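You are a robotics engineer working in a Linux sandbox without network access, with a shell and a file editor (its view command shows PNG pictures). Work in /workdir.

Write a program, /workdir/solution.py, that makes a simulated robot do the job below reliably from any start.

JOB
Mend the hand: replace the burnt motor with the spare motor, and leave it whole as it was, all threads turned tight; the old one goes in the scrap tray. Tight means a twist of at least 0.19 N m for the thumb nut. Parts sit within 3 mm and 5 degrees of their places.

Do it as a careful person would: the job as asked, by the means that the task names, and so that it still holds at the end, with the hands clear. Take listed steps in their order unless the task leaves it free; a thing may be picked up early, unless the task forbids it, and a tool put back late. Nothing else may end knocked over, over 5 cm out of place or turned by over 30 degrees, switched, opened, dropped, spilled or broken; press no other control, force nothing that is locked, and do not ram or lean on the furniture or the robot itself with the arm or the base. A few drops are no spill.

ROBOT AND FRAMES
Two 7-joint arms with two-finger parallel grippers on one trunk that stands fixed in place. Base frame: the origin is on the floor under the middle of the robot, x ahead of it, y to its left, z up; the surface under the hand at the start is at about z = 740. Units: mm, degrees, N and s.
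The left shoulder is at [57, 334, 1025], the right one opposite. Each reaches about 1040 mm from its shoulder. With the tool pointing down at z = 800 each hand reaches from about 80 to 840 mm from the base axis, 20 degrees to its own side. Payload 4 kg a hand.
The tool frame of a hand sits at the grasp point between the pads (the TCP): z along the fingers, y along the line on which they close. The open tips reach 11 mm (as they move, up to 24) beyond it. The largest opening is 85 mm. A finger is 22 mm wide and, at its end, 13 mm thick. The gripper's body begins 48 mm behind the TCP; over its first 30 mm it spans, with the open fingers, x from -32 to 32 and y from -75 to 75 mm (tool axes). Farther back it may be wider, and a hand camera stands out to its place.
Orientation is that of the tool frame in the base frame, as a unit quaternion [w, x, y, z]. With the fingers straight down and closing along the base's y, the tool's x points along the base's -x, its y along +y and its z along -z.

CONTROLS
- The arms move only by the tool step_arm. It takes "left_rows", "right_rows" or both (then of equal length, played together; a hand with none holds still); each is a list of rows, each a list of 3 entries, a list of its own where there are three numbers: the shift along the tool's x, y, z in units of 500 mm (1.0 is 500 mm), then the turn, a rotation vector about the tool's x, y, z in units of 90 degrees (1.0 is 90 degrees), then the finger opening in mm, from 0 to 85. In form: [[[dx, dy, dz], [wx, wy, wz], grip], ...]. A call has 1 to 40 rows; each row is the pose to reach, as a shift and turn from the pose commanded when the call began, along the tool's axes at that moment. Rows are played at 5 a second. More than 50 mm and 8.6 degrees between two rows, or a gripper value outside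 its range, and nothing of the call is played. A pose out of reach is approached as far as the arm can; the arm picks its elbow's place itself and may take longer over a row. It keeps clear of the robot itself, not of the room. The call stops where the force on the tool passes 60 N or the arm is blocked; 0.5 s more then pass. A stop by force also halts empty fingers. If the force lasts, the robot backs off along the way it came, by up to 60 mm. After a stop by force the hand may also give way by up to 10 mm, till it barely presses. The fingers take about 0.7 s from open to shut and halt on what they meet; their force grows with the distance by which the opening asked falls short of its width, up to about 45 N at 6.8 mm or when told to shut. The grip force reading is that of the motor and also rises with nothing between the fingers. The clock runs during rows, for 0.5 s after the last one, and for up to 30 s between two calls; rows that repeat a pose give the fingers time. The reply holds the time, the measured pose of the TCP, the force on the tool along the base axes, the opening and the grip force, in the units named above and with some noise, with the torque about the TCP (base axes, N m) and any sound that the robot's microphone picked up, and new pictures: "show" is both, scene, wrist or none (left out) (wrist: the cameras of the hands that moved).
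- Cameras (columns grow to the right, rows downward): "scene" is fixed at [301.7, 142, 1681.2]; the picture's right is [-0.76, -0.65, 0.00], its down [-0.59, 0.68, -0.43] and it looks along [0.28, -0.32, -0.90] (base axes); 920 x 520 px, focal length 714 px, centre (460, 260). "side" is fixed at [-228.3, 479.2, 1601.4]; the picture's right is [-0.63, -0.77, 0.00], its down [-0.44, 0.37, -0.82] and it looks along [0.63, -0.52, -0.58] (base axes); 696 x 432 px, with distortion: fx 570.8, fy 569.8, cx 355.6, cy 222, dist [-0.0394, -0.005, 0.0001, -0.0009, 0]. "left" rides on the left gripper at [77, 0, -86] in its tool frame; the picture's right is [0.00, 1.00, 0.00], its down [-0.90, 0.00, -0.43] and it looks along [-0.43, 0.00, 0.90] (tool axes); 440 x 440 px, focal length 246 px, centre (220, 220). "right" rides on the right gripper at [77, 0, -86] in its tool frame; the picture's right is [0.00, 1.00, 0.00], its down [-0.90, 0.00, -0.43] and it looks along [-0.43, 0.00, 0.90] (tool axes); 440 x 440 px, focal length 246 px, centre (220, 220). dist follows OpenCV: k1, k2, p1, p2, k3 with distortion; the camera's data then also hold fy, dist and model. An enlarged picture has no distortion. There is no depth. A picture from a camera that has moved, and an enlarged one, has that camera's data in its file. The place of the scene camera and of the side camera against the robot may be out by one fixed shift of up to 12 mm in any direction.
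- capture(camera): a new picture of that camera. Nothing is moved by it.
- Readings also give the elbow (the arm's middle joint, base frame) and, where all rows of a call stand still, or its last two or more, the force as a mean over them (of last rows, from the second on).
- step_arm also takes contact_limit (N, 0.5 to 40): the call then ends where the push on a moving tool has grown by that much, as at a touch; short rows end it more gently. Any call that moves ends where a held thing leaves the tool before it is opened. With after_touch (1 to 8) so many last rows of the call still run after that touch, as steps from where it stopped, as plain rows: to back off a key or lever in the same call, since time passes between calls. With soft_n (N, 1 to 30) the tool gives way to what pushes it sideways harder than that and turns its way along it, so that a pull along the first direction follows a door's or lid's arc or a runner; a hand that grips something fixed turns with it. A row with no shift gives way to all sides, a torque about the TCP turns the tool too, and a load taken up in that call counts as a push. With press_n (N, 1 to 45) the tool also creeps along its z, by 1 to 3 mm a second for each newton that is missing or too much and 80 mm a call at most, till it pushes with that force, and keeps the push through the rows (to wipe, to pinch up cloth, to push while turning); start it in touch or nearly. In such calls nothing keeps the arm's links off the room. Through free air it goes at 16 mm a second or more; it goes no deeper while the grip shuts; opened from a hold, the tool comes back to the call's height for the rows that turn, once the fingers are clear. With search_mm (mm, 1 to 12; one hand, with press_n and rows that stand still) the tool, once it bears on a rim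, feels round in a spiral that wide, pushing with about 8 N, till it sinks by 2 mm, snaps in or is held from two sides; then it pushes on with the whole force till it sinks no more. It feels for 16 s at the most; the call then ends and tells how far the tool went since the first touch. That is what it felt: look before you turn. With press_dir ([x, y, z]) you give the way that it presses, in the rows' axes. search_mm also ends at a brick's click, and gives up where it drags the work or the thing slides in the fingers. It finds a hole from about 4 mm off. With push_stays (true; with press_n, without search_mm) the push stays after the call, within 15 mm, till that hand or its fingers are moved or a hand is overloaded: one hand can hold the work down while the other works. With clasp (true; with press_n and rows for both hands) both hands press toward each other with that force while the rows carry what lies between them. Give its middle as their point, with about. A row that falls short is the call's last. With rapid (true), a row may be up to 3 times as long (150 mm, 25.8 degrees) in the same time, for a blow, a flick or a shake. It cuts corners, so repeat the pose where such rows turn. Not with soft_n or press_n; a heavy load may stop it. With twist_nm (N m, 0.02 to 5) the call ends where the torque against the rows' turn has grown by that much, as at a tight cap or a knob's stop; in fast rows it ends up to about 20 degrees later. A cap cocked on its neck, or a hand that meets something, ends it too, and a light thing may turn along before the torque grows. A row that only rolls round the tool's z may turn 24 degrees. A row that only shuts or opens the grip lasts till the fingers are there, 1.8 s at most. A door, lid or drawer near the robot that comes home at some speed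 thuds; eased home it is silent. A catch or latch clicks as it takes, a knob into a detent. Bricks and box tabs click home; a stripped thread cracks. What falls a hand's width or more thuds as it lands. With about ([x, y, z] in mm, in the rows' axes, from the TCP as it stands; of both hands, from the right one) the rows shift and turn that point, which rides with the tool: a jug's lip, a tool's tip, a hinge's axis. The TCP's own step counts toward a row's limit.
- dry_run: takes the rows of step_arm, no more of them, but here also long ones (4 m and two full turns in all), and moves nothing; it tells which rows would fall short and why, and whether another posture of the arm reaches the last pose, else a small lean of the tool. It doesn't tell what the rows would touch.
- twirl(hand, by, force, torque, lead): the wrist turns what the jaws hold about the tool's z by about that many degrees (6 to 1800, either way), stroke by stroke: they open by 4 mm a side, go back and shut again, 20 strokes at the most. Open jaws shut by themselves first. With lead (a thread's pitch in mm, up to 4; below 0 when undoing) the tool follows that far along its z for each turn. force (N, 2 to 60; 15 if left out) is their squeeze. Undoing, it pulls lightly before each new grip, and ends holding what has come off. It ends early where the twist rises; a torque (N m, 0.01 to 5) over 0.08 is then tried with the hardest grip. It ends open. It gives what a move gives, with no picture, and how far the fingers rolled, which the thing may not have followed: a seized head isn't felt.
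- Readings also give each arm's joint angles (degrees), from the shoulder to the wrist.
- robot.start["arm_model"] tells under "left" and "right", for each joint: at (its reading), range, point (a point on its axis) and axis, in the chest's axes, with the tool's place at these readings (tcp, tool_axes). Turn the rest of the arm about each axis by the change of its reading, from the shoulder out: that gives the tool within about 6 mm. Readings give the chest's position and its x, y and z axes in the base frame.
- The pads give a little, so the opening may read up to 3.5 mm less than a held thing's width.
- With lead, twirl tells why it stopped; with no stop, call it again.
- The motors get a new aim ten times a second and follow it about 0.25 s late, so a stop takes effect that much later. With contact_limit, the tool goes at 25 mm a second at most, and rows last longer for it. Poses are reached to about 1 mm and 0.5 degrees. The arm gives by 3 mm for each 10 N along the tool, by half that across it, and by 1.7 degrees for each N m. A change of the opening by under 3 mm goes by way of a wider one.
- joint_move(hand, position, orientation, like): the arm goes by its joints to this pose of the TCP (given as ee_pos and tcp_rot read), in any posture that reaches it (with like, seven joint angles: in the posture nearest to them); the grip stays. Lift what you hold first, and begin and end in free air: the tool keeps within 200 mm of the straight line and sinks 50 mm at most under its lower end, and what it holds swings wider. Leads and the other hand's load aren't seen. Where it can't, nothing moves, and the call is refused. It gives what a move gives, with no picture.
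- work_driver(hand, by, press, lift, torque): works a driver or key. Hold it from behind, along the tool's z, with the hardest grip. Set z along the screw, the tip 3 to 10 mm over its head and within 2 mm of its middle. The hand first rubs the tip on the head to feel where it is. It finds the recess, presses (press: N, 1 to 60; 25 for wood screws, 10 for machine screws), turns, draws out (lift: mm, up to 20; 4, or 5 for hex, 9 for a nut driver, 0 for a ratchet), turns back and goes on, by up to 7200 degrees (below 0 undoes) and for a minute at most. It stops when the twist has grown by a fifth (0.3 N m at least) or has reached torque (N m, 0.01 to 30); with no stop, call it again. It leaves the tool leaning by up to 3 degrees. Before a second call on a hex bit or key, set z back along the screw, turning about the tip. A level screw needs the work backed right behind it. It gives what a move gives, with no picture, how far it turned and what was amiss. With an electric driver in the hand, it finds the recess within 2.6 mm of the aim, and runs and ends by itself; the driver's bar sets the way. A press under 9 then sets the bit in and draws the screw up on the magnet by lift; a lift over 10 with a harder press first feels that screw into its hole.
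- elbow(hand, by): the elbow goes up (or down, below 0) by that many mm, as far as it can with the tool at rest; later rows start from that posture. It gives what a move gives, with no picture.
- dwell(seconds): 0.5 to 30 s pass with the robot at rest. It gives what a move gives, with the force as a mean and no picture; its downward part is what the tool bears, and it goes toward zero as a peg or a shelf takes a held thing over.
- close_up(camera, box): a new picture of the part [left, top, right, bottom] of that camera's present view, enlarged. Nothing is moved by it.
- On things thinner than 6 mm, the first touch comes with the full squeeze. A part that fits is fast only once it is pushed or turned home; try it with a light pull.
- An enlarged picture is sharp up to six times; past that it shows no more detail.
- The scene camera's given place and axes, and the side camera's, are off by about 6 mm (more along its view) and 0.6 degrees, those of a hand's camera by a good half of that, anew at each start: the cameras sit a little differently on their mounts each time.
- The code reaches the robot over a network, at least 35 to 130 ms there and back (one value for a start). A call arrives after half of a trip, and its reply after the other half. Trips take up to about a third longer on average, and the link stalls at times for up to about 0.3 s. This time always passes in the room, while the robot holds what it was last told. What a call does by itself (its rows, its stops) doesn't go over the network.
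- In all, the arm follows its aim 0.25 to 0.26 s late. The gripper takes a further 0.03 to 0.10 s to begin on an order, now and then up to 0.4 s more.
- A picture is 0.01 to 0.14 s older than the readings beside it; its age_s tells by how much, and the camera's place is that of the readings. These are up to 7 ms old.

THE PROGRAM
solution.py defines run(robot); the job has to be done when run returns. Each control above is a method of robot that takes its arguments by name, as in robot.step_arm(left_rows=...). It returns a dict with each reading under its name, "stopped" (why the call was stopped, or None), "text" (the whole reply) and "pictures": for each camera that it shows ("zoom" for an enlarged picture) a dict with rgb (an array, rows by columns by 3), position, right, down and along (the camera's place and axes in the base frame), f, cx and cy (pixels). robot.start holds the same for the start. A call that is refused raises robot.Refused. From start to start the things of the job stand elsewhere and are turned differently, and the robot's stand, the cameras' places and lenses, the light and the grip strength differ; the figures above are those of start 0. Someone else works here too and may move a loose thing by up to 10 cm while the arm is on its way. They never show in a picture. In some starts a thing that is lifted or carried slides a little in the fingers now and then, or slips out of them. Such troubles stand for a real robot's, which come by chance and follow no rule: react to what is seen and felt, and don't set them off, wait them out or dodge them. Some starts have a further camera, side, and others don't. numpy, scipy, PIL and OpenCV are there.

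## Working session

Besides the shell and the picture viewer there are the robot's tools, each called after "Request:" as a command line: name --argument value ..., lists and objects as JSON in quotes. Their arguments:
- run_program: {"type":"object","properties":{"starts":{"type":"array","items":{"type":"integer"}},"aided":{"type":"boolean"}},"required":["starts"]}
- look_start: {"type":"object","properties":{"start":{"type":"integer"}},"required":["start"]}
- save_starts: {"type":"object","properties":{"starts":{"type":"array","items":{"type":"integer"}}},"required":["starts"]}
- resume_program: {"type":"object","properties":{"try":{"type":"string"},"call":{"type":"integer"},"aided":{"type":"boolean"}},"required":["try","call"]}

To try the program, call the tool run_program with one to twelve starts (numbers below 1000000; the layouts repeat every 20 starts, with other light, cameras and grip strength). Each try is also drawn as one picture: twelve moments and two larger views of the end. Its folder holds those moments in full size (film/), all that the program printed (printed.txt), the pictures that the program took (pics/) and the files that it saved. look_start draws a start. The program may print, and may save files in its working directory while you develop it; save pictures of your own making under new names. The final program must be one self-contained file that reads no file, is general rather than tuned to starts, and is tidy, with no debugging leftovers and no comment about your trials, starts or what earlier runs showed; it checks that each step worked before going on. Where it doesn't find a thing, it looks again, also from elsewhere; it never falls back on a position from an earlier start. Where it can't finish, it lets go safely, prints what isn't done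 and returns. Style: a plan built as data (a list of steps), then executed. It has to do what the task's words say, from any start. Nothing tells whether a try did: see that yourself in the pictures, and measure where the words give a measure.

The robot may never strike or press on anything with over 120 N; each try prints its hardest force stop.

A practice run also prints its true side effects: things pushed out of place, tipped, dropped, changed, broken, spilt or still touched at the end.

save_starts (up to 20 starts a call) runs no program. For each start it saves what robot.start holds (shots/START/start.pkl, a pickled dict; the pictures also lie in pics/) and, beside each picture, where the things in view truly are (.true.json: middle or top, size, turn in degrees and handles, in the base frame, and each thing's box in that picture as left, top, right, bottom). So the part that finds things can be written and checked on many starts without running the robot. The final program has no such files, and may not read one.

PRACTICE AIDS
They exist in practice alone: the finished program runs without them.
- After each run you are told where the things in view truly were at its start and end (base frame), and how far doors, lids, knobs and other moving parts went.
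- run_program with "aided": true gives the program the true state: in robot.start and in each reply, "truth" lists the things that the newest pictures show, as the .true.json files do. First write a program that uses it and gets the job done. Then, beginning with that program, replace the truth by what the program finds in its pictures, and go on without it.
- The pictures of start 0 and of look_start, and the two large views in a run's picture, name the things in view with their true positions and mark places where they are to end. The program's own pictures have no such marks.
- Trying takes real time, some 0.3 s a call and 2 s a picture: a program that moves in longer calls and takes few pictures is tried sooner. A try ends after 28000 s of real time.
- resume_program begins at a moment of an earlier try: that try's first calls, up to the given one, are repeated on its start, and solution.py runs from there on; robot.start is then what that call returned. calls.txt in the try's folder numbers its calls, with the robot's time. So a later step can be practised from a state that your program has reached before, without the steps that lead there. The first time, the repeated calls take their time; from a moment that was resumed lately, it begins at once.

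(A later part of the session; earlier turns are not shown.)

```bash
cd /workdir; sed -n 830,1200p solution.py
```

```text
    def travel(self, goal, opening=None):
        """Up, across and down to a pose, no higher than the obstacles ask for."""
        arm, solids = self.arm, self.obstacles()
        points = np.vstack([gripper_points(round(w)) for w in (arm.width, opening or arm.width)]
                           + [self.load_points()])
        ends, roll, step = (arm.aim, goal), arm.roll_to(goal), 25 if self.load else 40
        lowest = max(self.table + HEADROOM - 3 - (points @ end.R[2]).min() for end in ends)
        for height in max(lowest, min(end.p[2] for end in ends)) + np.arange(0, 330, 15):
            start, end = [pose.raised(max(0, height - pose.p[2])) for pose in ends]
            if all(clearance(pose.at(points), solids) > 8 for pose in route(start, end, 12, roll)):
                break
        else:
            raise Trouble("there is no clear way for the arm")
        if start.p[2] > arm.aim.p[2] + 2:
            self.go(route(arm.aim, start, step))
        if end.p[2] > goal.p[2] + 2:
            self.go(route(arm.aim, end, step, roll), opening)
            roll = None
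        self.go(route(arm.aim, goal, step, roll) + [goal], opening)
        if norm(arm.pose.p - goal.p) > 6 or norm(rotvec(arm.pose.R @ goal.R.T)) > 4:
            arm.barred.append(goal.at([0, 0, -WRIST]))
            raise Trouble("the arm fell short of its goal")

    def go(self, poses, opening=None):
        arrived = self.arm.play(poses, opening)
        self.check_hold()
        if not arrived:
            raise Trouble(f"the arm was stopped: {self.arm.stopped}")

    def creep(self, above, goal, slow, limit=4):
        """By way of `above` to the goal, the last `slow` mm slowly, stopping at a touch."""
        near = Pose(goal.p + unit(above.p - goal.p) * min(slow, norm(above.p - goal.p)), goal.R)
        poses = route(self.arm.aim, above, 4) + route(above, near, 5) + route(near, goal, 1.5)
        self.arm.play(poses, contact_limit=limit)
        self.check_hold()

    def look_at(self, point, distance):
        """Bring the camera to about that distance from a point, as steeply as the arm can."""
        arm, solids = self.arm, self.obstacles()
        poses = []
        for lean, extra, yaw in itertools.product((0, 12, 24, 36), (0, 60, 120), range(0, 360, 30)):
            R = arm.slanted(point, yaw, lean)
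            pose = Pose(point - R @ [45, 0, distance + extra - 86], R)
            poses.append((5 * lean + 2 * extra + 0.3 * abs(arm.roll_to(pose)), pose))
        for _, pose in sorted(poses, key=lambda entry: entry[0]):
            low = pose.at(np.vstack([[0, 0, TIP], self.load_points()]))[:, 2].min()
            if low > self.table + HEADROOM and self.suits(pose, arm.width, solids, 15):
                return self.travel(pose)
        raise Trouble("the camera can't be brought over the place")

    def lookouts(self, middle, yaws):
        """Wide pictures from high above a point, with the tool at these yaws."""
        shoulder = self.arm.shoulder
        place = np.array([middle[0] - 30, middle[1], self.table + LOOKOUT])
        for yaw in yaws:
            pose = Pose(place, down(yaw))
            while norm(pose.at([0, 0, -WRIST]) - shoulder) > REACH - 15:
                pose.p += 10 * unit((shoulder - place) * [1, 1, 0])
            self.travel(pose, None if self.load else 85)
            yield self.arm.picture()

    def scene_picture(self):
        return View(self.robot.capture(camera="scene")["pictures"]["scene"])

    def wide_views(self):
        yield from self.lookouts(self.hand.p, (30, 150, 270))
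        yield self.scene_picture()

    # ---- finding things

    def landing(self, eye, point, part):
        """Where the line of sight through a point first meets the table or an obstacle."""
        end = eye + (point - eye) * (eye[2] - self.table) / (eye[2] - point[2])
        ray = np.linspace(eye, end, 400)
        inside = np.any([solid.gaps(ray) < 0 for solid in self.obstacles(part)], axis=0)
        return ray[np.argmax(inside) if inside.any() else -1]

    def twins(self, part):
        """The middles of the other parts that have this one's colour."""
        return [other.pose.at(other.kind.body.mean(0)) for other in self.placed(part)
                if other.kind.colour == part.kind.colour]

    def sightings(self, view, part):
        """Places in a wide picture where the part could be, the likeliest first."""
        kind, last, places = POSTURES[part.kind.colour][0], (part.pose or self.hand).p, []
        footprint = np.ptp(kind.body, axis=0)[:2].prod()
        for ground, area, _ in view.blobs(kind.colour, self.table + kind.body[:, 2].mean()):
            place = max(ground, self.landing(view.eye.p, ground, part), key=lambda point: point[2])
            size = area / footprint * (view.scale(ground) / view.scale(place)) ** 2
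            ray = np.linspace(ground, view.eye.p, 200)
            if (0.25 < size < 4 and norm(place - self.hand.p) < 520
                    and (self.card is None or self.card.gaps(ray).min() > 0)
                    and all(norm(ray - twin).min() > 18 for twin in self.twins(part))):
                doubt = norm((place - last)[:2]) + place[2] + 400 * max(0, 0.8 - size)
                places.append((doubt, place))
        return [place for _, place in sorted(places, key=lambda entry: entry[0])]

    def inspect(self, part, place):
        """Look closely at a place; if the part rests there, notes how and returns True."""
        colour, solids = part.kind.colour, self.obstacles(part)
        self.look_at(place, 200)
        view = self.arm.close_up(place, POSTURES[colour][0].radius + 40)
        blobs = [blob for blob in view.blobs(colour, place[2]) if blob[1] > 80]
        blobs = sorted(blobs, key=lambda blob: norm(blob[0] - place))[:2]
        for (middle, _, mask), perched in itertools.product(blobs, (False, True)):
            level = self.landing(view.eye.p, middle, part)[2] if perched else self.table
            for kind, pose in recognise(view, colour, mask, level, perched):
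                possible = -4 < pose.p[2] - self.table < 115 if perched \
                    else clearance(pose.at(2 * UP), solids) > 0
                centre = pose.at(kind.body.mean(0))
                if possible and all(norm(centre - twin) > 12 for twin in self.twins(part)):
                    if part.pose and kind.symmetry:     # it has likelier turned little than much
                        turned = pose.yaw - part.pose.yaw
                        pose = pose.spun(wrap(turned, kind.symmetry) - turned)
                    part.kind, part.pose, part.perched = kind, pose, perched
                    return True
        return False

    def on_its_seat(self, part):
        """Looks whether a part that was lost near its seat has dropped onto it."""
        part.kind, part.perched = POSTURES[part.kind.colour][0], part.kind.colour == NUT.colour
        self.look_at(part.seat.at(UP * part.kind.height), 170)
        seen = self.see(part, part.seat.raised(THREAD_LENGTH if part.kind is NUT else 0))
        if seen and norm((seen.p - part.seat.p)[:2]) < 3:
            part.pose = Pose(seen.p, spin(seen.yaw))
            return True
        return False

    def search(self, part):
        """Look for a part where it last was, then all over the bench."""
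        def views():
            if part.pose:
                self.look_at(np.append(part.pose.p[:2], self.table + 30), 260)
                yield self.arm.picture()
            yield from self.wide_views()

        def places():
            tried = []
            for view in views():
                fresh = [place for place in self.sightings(view, part)
                         if all(norm(place - other) > 20 for other in tried)][:3]
                tried += fresh
                yield from fresh

        near_seat = part.pose and norm((part.pose.p - part.seat.p)[:2]) < 30
        if not (near_seat and self.on_its_seat(part)
                or any(self.inspect(part, place) for place in places())):
            raise Trouble(f"the {part.name} is nowhere to be seen")
        part.lost = False

    def find_tray(self, view):
        """Updates the tray's pose if the picture shows it; returns whether all of it shows."""
        red = view.mask("red")
        for place, area, _ in sorted(view.blobs("red", self.table + 13), key=lambda b: -b[1])[:1]:
            if area > 2500:
                guesses = [Pose(place - 13 * UP, spin(a)) for a in (0, 60, 120)]
                weights = red - 1.0 * view.mask("table")
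                self.tray, _ = fit_silhouette(view, weights, TRAY, guesses, 15)
                return view.inside(view.project(self.tray.at(TRAY))).sum() >= 6
        return False

    def cells(self):
        """The points of the table that the map covers."""
        span = np.arange(-MAP_REACH, MAP_REACH + 1, CELL)
        return np.stack(np.meshgrid(span, span, [0]), -1)[:, :, 0] + self.hand.p

    def map_table(self, views):
        bare = np.any([sample(bare_table(view), view.project(self.cells())) for view in views], 0)
        padded = np.pad(bare, 1).astype(np.uint8)
        self.room = CELL * cv2.distanceTransform(padded, cv2.DIST_L2, 5)[1:-1, 1:-1]

    def room_at(self, points):
        return sample(self.room, ((points - self.hand.p)[..., :2] + MAP_REACH) / CELL)

    # ---- taking and placing things

    def backed_off(self, pose, part=None):
        """The tool drawn back along its fingers till they are over the part and any loose thing."""
        top = self.table + HEADROOM
        if part:
            top = max(top, part.pose.at(np.vstack(part.kind.bulk))[:, 2].max() + 10)
        return pose @ Pose(UP * max(0, top - pose.at(UP * TIP)[2]) / pose.R[2, 2])

    def opening(self, part, grasp):
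        return grasp.width + (16 if not part.on_seat else 5.5 if part.kind is NUT else 8)

    def choose_grasp(self, part, wrist):
        """The plainest grasp that can be made, if possible one that also suits the part's seat."""
        solids, choices = self.obstacles(part), []
        for grasp in grasps(part.kind):
            if not (part.on_seat and grasp.awkwardness or part.perched and grasp.turned):
                pose = part.pose @ grasp.tool
                misses = sum(norm(pose.p - other.p) + norm(rotvec(pose.R.T @ other.R)) / 4 < 6
                             for other in self.missed)
                cost = abs(self.arm.wrist_at(pose) - wrist) / 700 + 0.6 * self.misfits(part, grasp)
                choices.append((grasp.awkwardness + cost + 2 * misses, grasp))
        for margin in (0.5,) if part.on_seat else (3, 0, -4) if part.perched else (3, 0):
            for _, grasp in sorted(choices, key=lambda choice: choice[0]):
                pose, opening = part.pose @ grasp.tool, self.opening(part, grasp)
                if self.suits(pose, grasp.width, solids, margin) and all(
                        self.suits(p, opening, solids, margin)
                        for p in [pose] + route(pose, self.backed_off(pose, part), 15)):
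                    return grasp
        part.lost = True
        raise Trouble(f"the {part.name} can't be taken where it is")

    def misfits(self, part, grasp):
        """Whether the part can be neither seated nor righted in this grasp."""
        return grasp.awkwardness > 0 or not (grasp.turned or part.kind is NUT or self.suits(
            part.seat @ grasp.tool, grasp.width + 8, self.fixed, 0.5))

    def take(self, part, wrist=None):
        """Close the fingers on a part, wherever it is; returns the grasp."""
        arm = self.arm
        for _ in range(3):
            if part.lost or part.pose is None:
                self.search(part)
            grasp = self.choose_grasp(part, arm.wrist if wrist is None else wrist)
            self.travel(self.backed_off(part.pose @ grasp.tool, part), self.opening(part, grasp))
            seen = self.see(part, part.pose)
            if seen:
                break
            self.missed.append(part.pose @ grasp.tool)
            part.lost = True
        else:
            raise Trouble(f"the {part.name} isn't where it was seen")
        part.pose = seen
        goal = seen @ grasp.tool
        self.creep(self.backed_off(goal, part), goal, 3)
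        if norm(arm.pose.p - goal.p) > 3:
            self.missed.append(goal)
            raise Trouble(f"the fingers didn't get round the {part.name}")
        arm.jaws(0)
        if not 0.75 * grasp.width < arm.width < grasp.width + 3:
            raise Trouble(f"the fingers shut to {arm.width:.1f} mm, not on the {part.name}")
        self.load, self.hold_width = part, arm.width
        self.hold = grasp.tool.inverse()
        self.hold.p[::2] = arm.pose.local(seen.p)[::2]
        if grasp.turned:
            self.hold = grasp.turned
            part.kind, part.pose = part.kind.righted[0], arm.pose @ self.hold
        return grasp

    def see(self, part, expected):
        """The exact pose of a resting part that is within a few mm of the expected one, or None."""
        kind = part.kind
        view = self.arm.close_up(expected.at(UP * kind.height / 2), kind.radius + 12)
        spins = (0, -4, 4, -8, 8) if kind.symmetry else (0,)
        return match(view, kind, [expected.spun(a) for a in spins], 6, leeway(kind, part.perched))

    def lift(self):
        """Draw the held part out of its place."""
        part = self.load
        goal = self.arm.aim.raised(part.kind.engagement + 5) if part.on_seat \
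            else self.backed_off(self.arm.aim, part)
        free = self.arm.move(goal, step=4, contact_limit=12)
        self.check_hold()
        if not free:
            raise Trouble(f"the {part.name} is caught on something")

    def see_hold(self):
        """Looks whether the part has slid in the fingers, and if so measures how it sits now."""
        arm, kind = self.arm, self.load.kind
        expected = arm.pose @ self.hold
        view = arm.close_up(expected.at(UP * kind.height * 0.6), kind.radius + 13)
        spread = np.append(1.5 - 1.1 * np.abs(self.hold.R[1]), [0, 0, 4 * (kind is GEAR)])
        seen = match(view, kind, [expected], 7, spread)
        points, pixels, _ = view.outline(kind.edges, expected)
        if seen and norm(view.project(seen.at(points)) - pixels).mean() > 1.1 * view.scale(seen.p):
            self.hold = arm.pose.inverse() @ seen

    def carry(self, goal):
        self.travel(goal @ self.hold.inverse())

    def lower(self, goal, above, slow, overshoot=5):
        """Lower the held part from above a pose till it touches; returns the gap left."""
        part = self.load
        self.creep(goal.raised(above) @ self.hold.inverse(),
                   goal.raised(-overshoot) @ self.hold.inverse(), slow + overshoot, limit=3)
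        part.pose = self.arm.pose @ self.hold
        return part.pose.p[2] - goal.p[2]

    def release(self, pose, extra=8):
        """Let go of the held part, which rests at this pose, and draw the fingers off it."""
        arm, part = self.arm, self.load
        self.load, part.pose, part.perched = None, pose, False
        arm.jaws(min(85, self.hold_width + extra))
        arm.move(self.backed_off(arm.aim, part), step=5, contact_limit=8)

    def choose_spot(self):
        """A free place on the table for the held part, from which it is easy to take again."""
        arm, part, solids = self.arm, self.load, self.obstacles()
        kind, opening = part.kind, self.hold_width + 16
        cells, outline = self.cells()[::3, ::3].reshape(-1, 3), kind.points() * [1, 1, 0] + 3 * UP
        room = np.min([self.room_at(cells)] + [solid.gaps(cells + 3 * UP) for solid in solids], 0)
        costs = norm((cells - part.seat.p)[:, :2]) - 1.5 * np.minimum(room, kind.radius + 60)
        free = np.flatnonzero(room > outline[:, 1].max() + 10)
        present = (arm.aim @ self.hold).R
        turns = sorted(map(spin, range(0, 360, 30)), key=lambda R: norm(rotvec(R.T @ present)))
        wanted = [grasp for grasp in grasps(kind) if not self.misfits(part, grasp)]

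        def handy(tool, opening):
            return arm.reaches(tool.raised(130)) and all(
                self.suits(pose, opening, solids, 12)
                for pose in (tool, self.backed_off(tool.raised(-20))))

        places = cells[free[np.argsort(costs[free])][:600]]
        for margin, place, R in itertools.product((20, 10, 9), places, turns):
            spot = Pose(place, R)
            points = spot.at(outline)
            if (self.room_at(points).min() > margin
                    and handy(spot.raised(1) @ self.hold.inverse(), opening)
                    and clearance(points, solids) > margin + 8
                    and (margin < 10 or any(handy(spot @ g.tool, g.width + 16) for g in wanted))):
                return spot
        raise Trouble(f"there is no free place on the table for the {part.name}")

    def park(self):
        """Stand the held part on a free place of the table."""
        part, spot = self.load, self.choose_spot()
        self.carry(spot.raised(HEADROOM))
        if self.lower(spot, HEADROOM, 7) > (30 if part.perched else 11):
            self.room = np.minimum(self.room, norm(self.cells() - spot.p)).astype(np.float32)
            raise Trouble(f"something is in the way of the {part.name} on the table")
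        self.release(Pose(np.append(part.pose.p[:2], self.table), spin(part.pose.yaw)), 14)

    def fetch(self, part):
        """Get a part into the fingers, upright and in a grasp that suits its seat."""
        for _ in range(6):
            if self.load is part:
                self.park()
            grasp = self.take(part)
            self.lift()
            if not (grasp.turned or part.perched or self.misfits(part, grasp)):
                return
        raise Trouble(f"the {part.name} can't be taken in a grasp that suits its seat")

    def insert(self, goal):
        """Lower the held part onto or into its seat, feeling for it if it meets the rim."""
        arm, part = self.arm, self.load
        above = part.kind.engagement + 9 - (goal.p[2] - part.seat.p[2])
        for _ in range(3):
            self.carry(goal.raised(above))
            self.see_hold()
            gap = self.lower(goal, above, above, 3)
            if gap > 2.5:
                arm.play([arm.aim] * 2, press_n=6, search_mm=3, press_dir=list(-arm.aim.R[2]))
                self.check_hold()
                part.pose = arm.pose @ self.hold
                gap = part.pose.p[2] - goal.p[2]
            if abs(gap) < 2.5:
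                return
            arm.move(arm.aim.raised(above - gap), step=4, contact_limit=15)
            self.check_hold()
        raise Trouble(f"the {part.name} doesn't go home")

    def withdraw(self):
        """After trouble, get the fingers clear; what is held stays held if it comes along."""
        arm = self.arm
        arm.jaws(arm.grip)
        with contextlib.suppress(Trouble):
            self.check_hold()
        if self.load is None and arm.grip < arm.width + 1:
            arm.jaws(min(85, arm.width + 6))
        rise = self.table + 150 - arm.pose.p[2]
        if rise > 0 and not arm.move(arm.aim.raised(rise), step=5, contact_limit=12):
            with contextlib.suppress(Trouble):
                self.check_hold()
            if self.load:
                self.release(arm.pose @ self.hold, 6)
```

```bash
cd /workdir; sed -n 1200,1580p solution.py
```

```text
# ------------------------------------------------------------------------------------ the steps

STROKE = 155            # the wrist turns a nut from this far on one side to as far on the other
SEATED_TWIST = 0.12     # at which a nut that is run down meets the guard
TIGHT_TWIST = 0.27      # the least that is accepted, safely over the 0.19 that counts as tight
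FULL_TWIST = 0.35       # what is aimed at, if the pads can hold it
# Views of the nuts that tell the camera's place on its mount: tool yaw, lean, height, nut.
CALIBRATION = ((250, 0, 130, None), (270, 20, 45, 0), (260, 0, 45, 1), (180, 0, 45, None),
               (100, 0, 45, 0), (90, 25, 45, 1), (20, 15, 55, None))


def untwist_arms(bench):
    for arm in bench.arms:
        arm.untwist()


def survey(bench):
    """Find the hand, choose the arm, and look over the bench from above."""
    table, pictures = bench.table, bench.robot.start["pictures"]

    def views():
        yield from (View(pictures[name]) for name in ("left", "right", "scene"))
        for arm in bench.arms:
            step_aside(arm, table)
        yield bench.scene_picture()
        for bench.arm in bench.arms:
            yield from bench.lookouts((550, 0.5 * bench.arm.shoulder[1]), (30, 150, 270))
            step_aside(bench.arm, table)

    nuts = next((pair for view in views() if (pair := nut_pair(view, table)) is not None), None)
    if nuts is None:
        raise Trouble("the hand's two thumb nuts are nowhere to be seen")
    bench.arm, idle = bench.arms if nuts[:, 1].mean() > -40 else bench.arms[::-1]
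    step_aside(idle, table)
    bench.views = list(bench.lookouts(nuts.mean(0) + [0, 40, 0], (30, 140, 250)))
    pairs = [pair for view in bench.views if (pair := nut_pair(view, table)) is not None]
    if not pairs:
        raise Trouble("the thumb nuts don't show from above")
    bench.nuts = np.mean([sorted(pair, key=lambda nut: norm(nut - nuts[0])) for pair in pairs], 0)
    card, _ = max((find_card(view, table) for view in bench.views), key=lambda found: found[1])
    if card:
        bench.card = Solid(card.at(CARD))
    stand = Pose(bench.nuts.mean(0) * [1, 1, 0] + table * UP, spin(bearing(nuts[1] - nuts[0])))
    bench.fixed = [Solid(stand.at(box((-170, 170), (-96, 96), (0, 80)))),
                   Solid(stand.at(box((-61, 61), (-42, 42), (0, 109))))] + [bench.card] * bool(card)


def resting_pose(arm, table):
    """High up and out to the arm's own side."""
    return Pose([330, 1.45 * arm.shoulder[1], table + 390], down(40 * arm.sense))


def step_aside(arm, table):
    goal = resting_pose(arm, table)
    arm.play(route(arm.aim, goal, 40, arm.roll_to(goal)))


def calibrate(bench):
    """Measure the two nuts, and with them how the camera sits on its mount."""
    arm, nuts, sights = bench.arm, bench.nuts.copy(), []
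    top = 14 * UP

    def misses(x):
        pair = x[6:].reshape(2, 3)
        rows = [x[:3] / 3, x[3:6] / 0.3,
                [(norm(pair[1] - pair[0]) - 2 * STUD_X) / 0.05, np.ptp(pair[:, 2]) / 0.05,
                 (pair[0, 2] - bench.nuts[0, 2]) / 10]]
        for view, k, pixel in sights:
            view.eye = view.stated.nudged(x[:6])
            rows.append((view.project(pair[k] + top) - pixel) / view.scale(pair[k]) / 0.1)
        return np.concatenate(rows)

    for yaw, lean, height, over in CALIBRATION:
        target = (nuts.mean(0) if over is None else (nuts.mean(0) + nuts[over]) / 2) + top
        R = arm.slanted(target, yaw, lean)
        poses = [Pose(target - R[:, 2] * (height + extra), R) for extra in (0, 20, 50, 100)]
        pose = next((p for p in poses if bench.suits(p, 85, bench.fixed, 12)), None)
        if pose is None:
            continue
        bench.travel(pose, 85)
        for k in (0, 1):
            view = arm.close_up(nuts[k] + top, 26)
            seen = match(view, NUT, [Pose(nuts[k])], 10, (5, 5, 5, 0, 0, 0))
            if seen:
                sights.append((view, k, view.project(seen.at(top))))
        fit = least_squares(misses, np.append(arm.mount_error, nuts), loss="soft_l1", f_scale=2)
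        arm.mount_error, nuts = fit.x[:6], fit.x[6:].reshape(2, 3)
    if len(sights) < 8 or np.median(np.abs(fit.fun[9:])) > 3:
        raise Trouble("the views of the nuts don't agree")
    bench.nuts, bench.table = nuts, nuts[:, 2].mean() - NUT_Z


def take_stock(bench):
    """Tell which way the hand lies and which motor is burnt; find the tray, the spare and room."""
    middle = bench.nuts.mean(0)
    bench.look_at(middle, 170)
    view = bench.arm.close_up(middle - 20 * UP, 55)
    blueness = np.log((view.balanced[..., 2] + 0.05) / (view.balanced[..., 0] + 0.05))
    scores = []
    for way, side in itertools.product((0, 180), (1, -1)):
        hand = Pose(middle - NUT_Z * UP, spin(bearing(bench.nuts[1] - bench.nuts[0]) + way))
        patch = box((-22, -18, -15), side * MOTOR_Y + np.array([-3, 0, 3]), (GEAR_Z,))
        scores.append((np.median(sample(blueness, view.project(hand.at(patch)))), side, hand))
    second, (best, side, hand) = sorted(scores, key=lambda score: score[0])[-2:]
    if best - second[0] < 0.06:
        raise Trouble("the sound motor doesn't show through the guard")

    def fitted(name, kind, *place):
        return Part(name, kind, hand @ Pose(place), hand @ Pose(place))

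    parts = [fitted("first nut", NUT, -STUD_X, 0, NUT_Z),
             fitted("second nut", NUT, STUD_X, 0, NUT_Z),
             fitted("guard", GUARD, 0, 0, GUARD_Z),
             fitted("gear", GEAR, MOTOR_X + SHAFT_X, -side * MOTOR_Y, GEAR_Z),
             fitted("burnt motor", BURNT_MOTOR, MOTOR_X, -side * MOTOR_Y, MOTOR_Z),
             fitted("other gear", GEAR, MOTOR_X + SHAFT_X, side * MOTOR_Y, GEAR_Z),
             fitted("other motor", GOOD_MOTOR, MOTOR_X, side * MOTOR_Y, MOTOR_Z)]
    spare = Part("spare motor", GOOD_MOTOR, parts[4].seat)
    bench.hand, bench.parts = hand, {part.name: part for part in parts + [spare]}
    bench.fixed = [Solid(hand.at(piece)) for piece in HAND_PIECES] + [bench.card] * bool(bench.card)
    for view in bench.views:
        view.eye = view.stated.nudged(bench.arm.mount_error)
    bench.map_table(bench.views)
    if not any(bench.find_tray(view) for view in bench.views):
        bench.find_tray(bench.scene_picture())
    for place in [place for view in bench.views for place in bench.sightings(view, spare)][:1]:
        spare.pose = Pose(np.append(place[:2], bench.table))
    bench.search(spare)


def regrip_nut(bench, nut, height, wrist):
    """Open the fingers and bring them round the nut's axis for a new stroke."""
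    arm = bench.arm
    above_seat = height + NUT.grip_height + TIP - NUT.grip_depth
    tool = Pose(nut.seat.p + UP * above_seat, down(arm.aim.yaw + 180))
    arm.move(tool, bench.hold_width + 5.5)
    nut.pose = nut.seat.raised(height)
    bench.hold = Pose(tool.local(nut.pose.p), down(0).T)
    arm.roll(wrist - arm.wrist)


def holds_fast(bench):
    """Whether the held nut stays on its thread under a light pull."""
    arm, before = bench.arm, bench.arm.pose.p[2]
    arm.move(arm.aim.raised(9), step=1.5, contact_limit=6)
    bench.check_hold()
    return arm.pose.p[2] < before + 2.5


def unscrew(bench, nut):
    """Turn the held nut till it is free of its thread."""
    arm, height = bench.arm, max(0.0, nut.pose.p[2] - nut.seat.p[2])
    for stroke in range(14):
        angle = -STROKE - arm.wrist
        height -= arm.roll(angle, angle / 360 * THREAD_PITCH) / 360 * THREAD_PITCH
        bench.check_hold()
        if height > THREAD_LENGTH - 2 and not holds_fast(bench):
            arm.jaws(0)
            return
        regrip_nut(bench, nut, min(height, THREAD_LENGTH), STROKE)
        arm.jaws(bench.hold_width - 5 if stroke < 8 else 0)
    raise Trouble(f"the {nut.name} doesn't come off")


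def take_off(bench, part):
    """Get a part out of the hand and into the fingers."""
    if bench.load is not part:
        bench.take(part, STROKE if part.kind is NUT and part.on_seat else None)
        if part.on_seat and part.kind is NUT:
            unscrew(bench, part)
        elif part.on_seat and part.kind is GEAR and not part.perched:
            part.seat = Pose(part.seat.p, part.pose.R)
        bench.lift()


def set_aside(bench, name):
    part = bench.parts[name]
    take_off(bench, part)
    bench.park()
    if not bench.see(part, part.pose):
        part.lost = True
        bench.search(part)


def scrap(bench, name):
    """Take the burnt motor out and set it down in the scrap tray."""
    arm, part = bench.arm, bench.parts[name]
    if part.lost and shows_in_tray(bench):
        return
    take_off(bench, part)
    look_at_tray(bench)
    solids, present, goals = bench.obstacles(), (arm.aim @ bench.hold).R, []
    for x, y, yaw, pitch in itertools.product((0, -20, 20), (0, -8, 8), range(0, 360, 20),
                                              (0, 12, -12, 22, -22, 32, -32, 42, -42)):
        R = spin(yaw) @ turn([0, pitch, 0])
        goal = Pose(bench.tray.at([x, y, 4 - (part.kind.body @ R[2]).min()]), R)
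        goals.append((abs(pitch) + abs(x) + abs(y) + norm(rotvec(R.T @ present)) / 20, goal))
    for _, goal in sorted(goals, key=lambda entry: entry[0]):
        tool = goal @ bench.hold.inverse()
        if (arm.reaches(tool.raised(HEADROOM + 10))
                and bench.suits(tool.raised(8), bench.hold_width + 14, solids, 8)):
            break
    else:
        raise Trouble("the scrap tray is out of reach")
    bench.carry(goal.raised(HEADROOM))
    if bench.lower(goal, HEADROOM, 8) > 11:
        raise Trouble("the burnt motor met something above the tray's floor")
    bench.release(Pose(np.append(goal.p[:2], bench.table + 4), spin(goal.yaw)), 14)
    if not shows_in_tray(bench):
        part.lost = True
        raise Trouble("the burnt motor doesn't show in the tray")


def look_at_tray(bench):
    """Bring the camera over the tray, wherever it stands now."""
    def shows_whole(distance):
        bench.look_at(bench.tray.p, distance)
        return bench.find_tray(bench.arm.picture())

    if bench.tray and (shows_whole(270) or shows_whole(330)):
        return
    for view in bench.wide_views():
        bench.find_tray(view)
        if bench.tray and shows_whole(300):
            return
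    raise Trouble("the scrap tray is nowhere to be seen")


def shows_in_tray(bench):
    look_at_tray(bench)
    view = bench.arm.close_up(bench.tray.p, 90)
    return any(area > 200 and np.all(np.abs(bench.tray.local(place)[:2]) < (56, 41))
               for place, area, _ in view.blobs(BURNT_MOTOR.colour, bench.table + 20))


def fit(bench, name):
    """Put a part in its seat and see that it sits there."""
    part = bench.parts[name]
    if name == "gear":
        motor = bench.parts["spare motor"]
        part.seat = Pose(motor.pose.at([SHAFT_X, 0, GEAR_Z - MOTOR_Z]), part.seat.R)
    bench.fetch(part)
    bench.insert(part.seat)
    bench.release(part.seat)
    seen = bench.see(part, part.seat)
    if not seen or norm(seen.p - part.seat.p) > 2.5 or abs(wrap(seen.yaw - part.seat.yaw)) > 4:
        raise Trouble(f"the {name} doesn't sit in its place")
    part.pose = seen


def screw_on(bench, name):
    """Set a nut on its stud and turn it till the thread has taken it."""
    arm, nut = bench.arm, bench.parts[name]
    if bench.load is None and nut.on_seat:
        bench.take(nut, -STROKE)
        if holds_fast(bench):
            return
    else:
        bench.fetch(nut)
    goals = [nut.seat.raised(THREAD_LENGTH).spun(angle) for angle in range(0, 360, 10)]
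    wrists = np.array([arm.wrist_at(goal @ bench.hold.inverse()) for goal in goals])
    bench.insert(goals[np.argmin(np.abs(wrists + STROKE))])
    axis, angles = Pose(nut.seat.p), np.arange(8, STROKE - arm.wrist, 8)
    arm.play([axis.spun(-angle) @ axis.inverse() @ arm.aim for angle in angles],
             press_n=4, press_dir=list(-arm.aim.R[2]))
    bench.check_hold()
    if not holds_fast(bench):
        raise Trouble(f"the thread hasn't taken the {name}")
    nut.pose = nut.seat.raised(THREAD_LENGTH - angles[-1] / 360 * THREAD_PITCH)


def turn_tight(arm):
    """Turn little by little till the twist is full or the pads slip; returns the highest twist."""
    readings, highest = [], 0.0
    for _ in range(30):
        arm.roll(3, step=1.5)
        readings.append(arm.torque[2])
        twist = sum(readings[-4:]) / 4      # single readings are too noisy
        highest = max(highest, twist)
        if highest > FULL_TWIST or highest > TIGHT_TWIST and twist < highest - 0.03:
            break
    return highest


def tighten(bench, name):
    """Run a nut down in a light grip, then turn it tight in the hardest one."""
    arm, nut = bench.arm, bench.parts[name]
    if bench.load is not nut:
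        bench.take(nut, -STROKE)
    height = nut.pose.p[2] - nut.seat.p[2]
    for _ in range(12):
        regrip_nut(bench, nut, max(0.0, height), -STROKE)
        arm.jaws(bench.hold_width - 4)
        advance = np.clip(height, 0, 2 * STROKE / 360 * THREAD_PITCH)
        height -= arm.roll(2 * STROKE, advance, twist_nm=SEATED_TWIST) / 360 * THREAD_PITCH
        bench.check_hold()
        if height < (1.5 if arm.stopped else -0.6):
            regrip_nut(bench, nut, max(0.0, height), min(arm.wrist, 60))
            arm.jaws(0)
            twist = turn_tight(arm)
            if twist > TIGHT_TWIST:
                print(f"the {name} is turned to {twist:.2f} N m")
                bench.release(nut.seat, 5.5)
                return
    raise Trouble(f"the {name} doesn't come tight")


def check_hand(bench):
    """See from above that the hand is closed up."""
    bench.look_at(bench.hand.at(UP * NUT_Z), 170)
    parts = [bench.parts[name] for name in ("first nut", "second nut", "guard")]
    amiss = [part.name for part in parts if not bench.see(part, part.seat)]
    if amiss:
        raise Trouble("not seen in place: " + ", ".join(amiss))


def clear_away(bench):
    bench.travel(resting_pose(bench.arm, bench.table), 85)


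PLAN = [
    ("bring the arms into their plain posture", untwist_arms),
    ("survey the bench", survey),
    ("calibrate the hand camera", calibrate),
    ("tell the parts", take_stock),
    ("take off the first nut", set_aside, "first nut"),
    ("take off the second nut", set_aside, "second nut"),
    ("take off the guard", set_aside, "guard"),
    ("take off the gear", set_aside, "gear"),
    ("put the burnt motor in the scrap tray", scrap, "burnt motor"),
    ("fit the spare motor", fit, "spare motor"),
    ("fit the gear", fit, "gear"),
    ("fit the guard", fit, "guard"),
    ("put on the first nut", screw_on, "first nut"),
    ("tighten the first nut", tighten, "first nut"),
    ("put on the second nut", screw_on, "second nut"),
    ("tighten the second nut", tighten, "second nut"),
    ("check the hand", check_hand),
    ("take the arm away", clear_away),
]
ATTEMPTS = 8


def carry_out(bench, words, action, *arguments):
    """Do one step, again after trouble of any sort; returns whether it got done."""
    for _ in range(ATTEMPTS):
        try:
            action(bench, *arguments)
            print("done:", words)
            return True
        except Exception as trouble:
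            print(f"trouble ({words}): {trouble}")
            with contextlib.suppress(bench.robot.Refused):
                bench.withdraw()
    return False


def put_down(bench):
    if bench.load:
        bench.park()


def let_go(bench):
    """Leave nothing in the fingers, and the arm clear of the work."""
    if not carry_out(bench, "put down what is held", put_down) and bench.load:
        bench.arm.move(bench.arm.aim.raised(-200), step=3, contact_limit=3)
        bench.release(bench.arm.pose @ bench.hold)
    bench.withdraw()


def run(robot):
    bench = Bench(robot)
    for k, step in enumerate(PLAN):
        if not carry_out(bench, *step):
            let_go(bench)
            print("not done:", "; ".join(words for words, *_ in PLAN[k:]))
            return
    print("the hand is mended")
```

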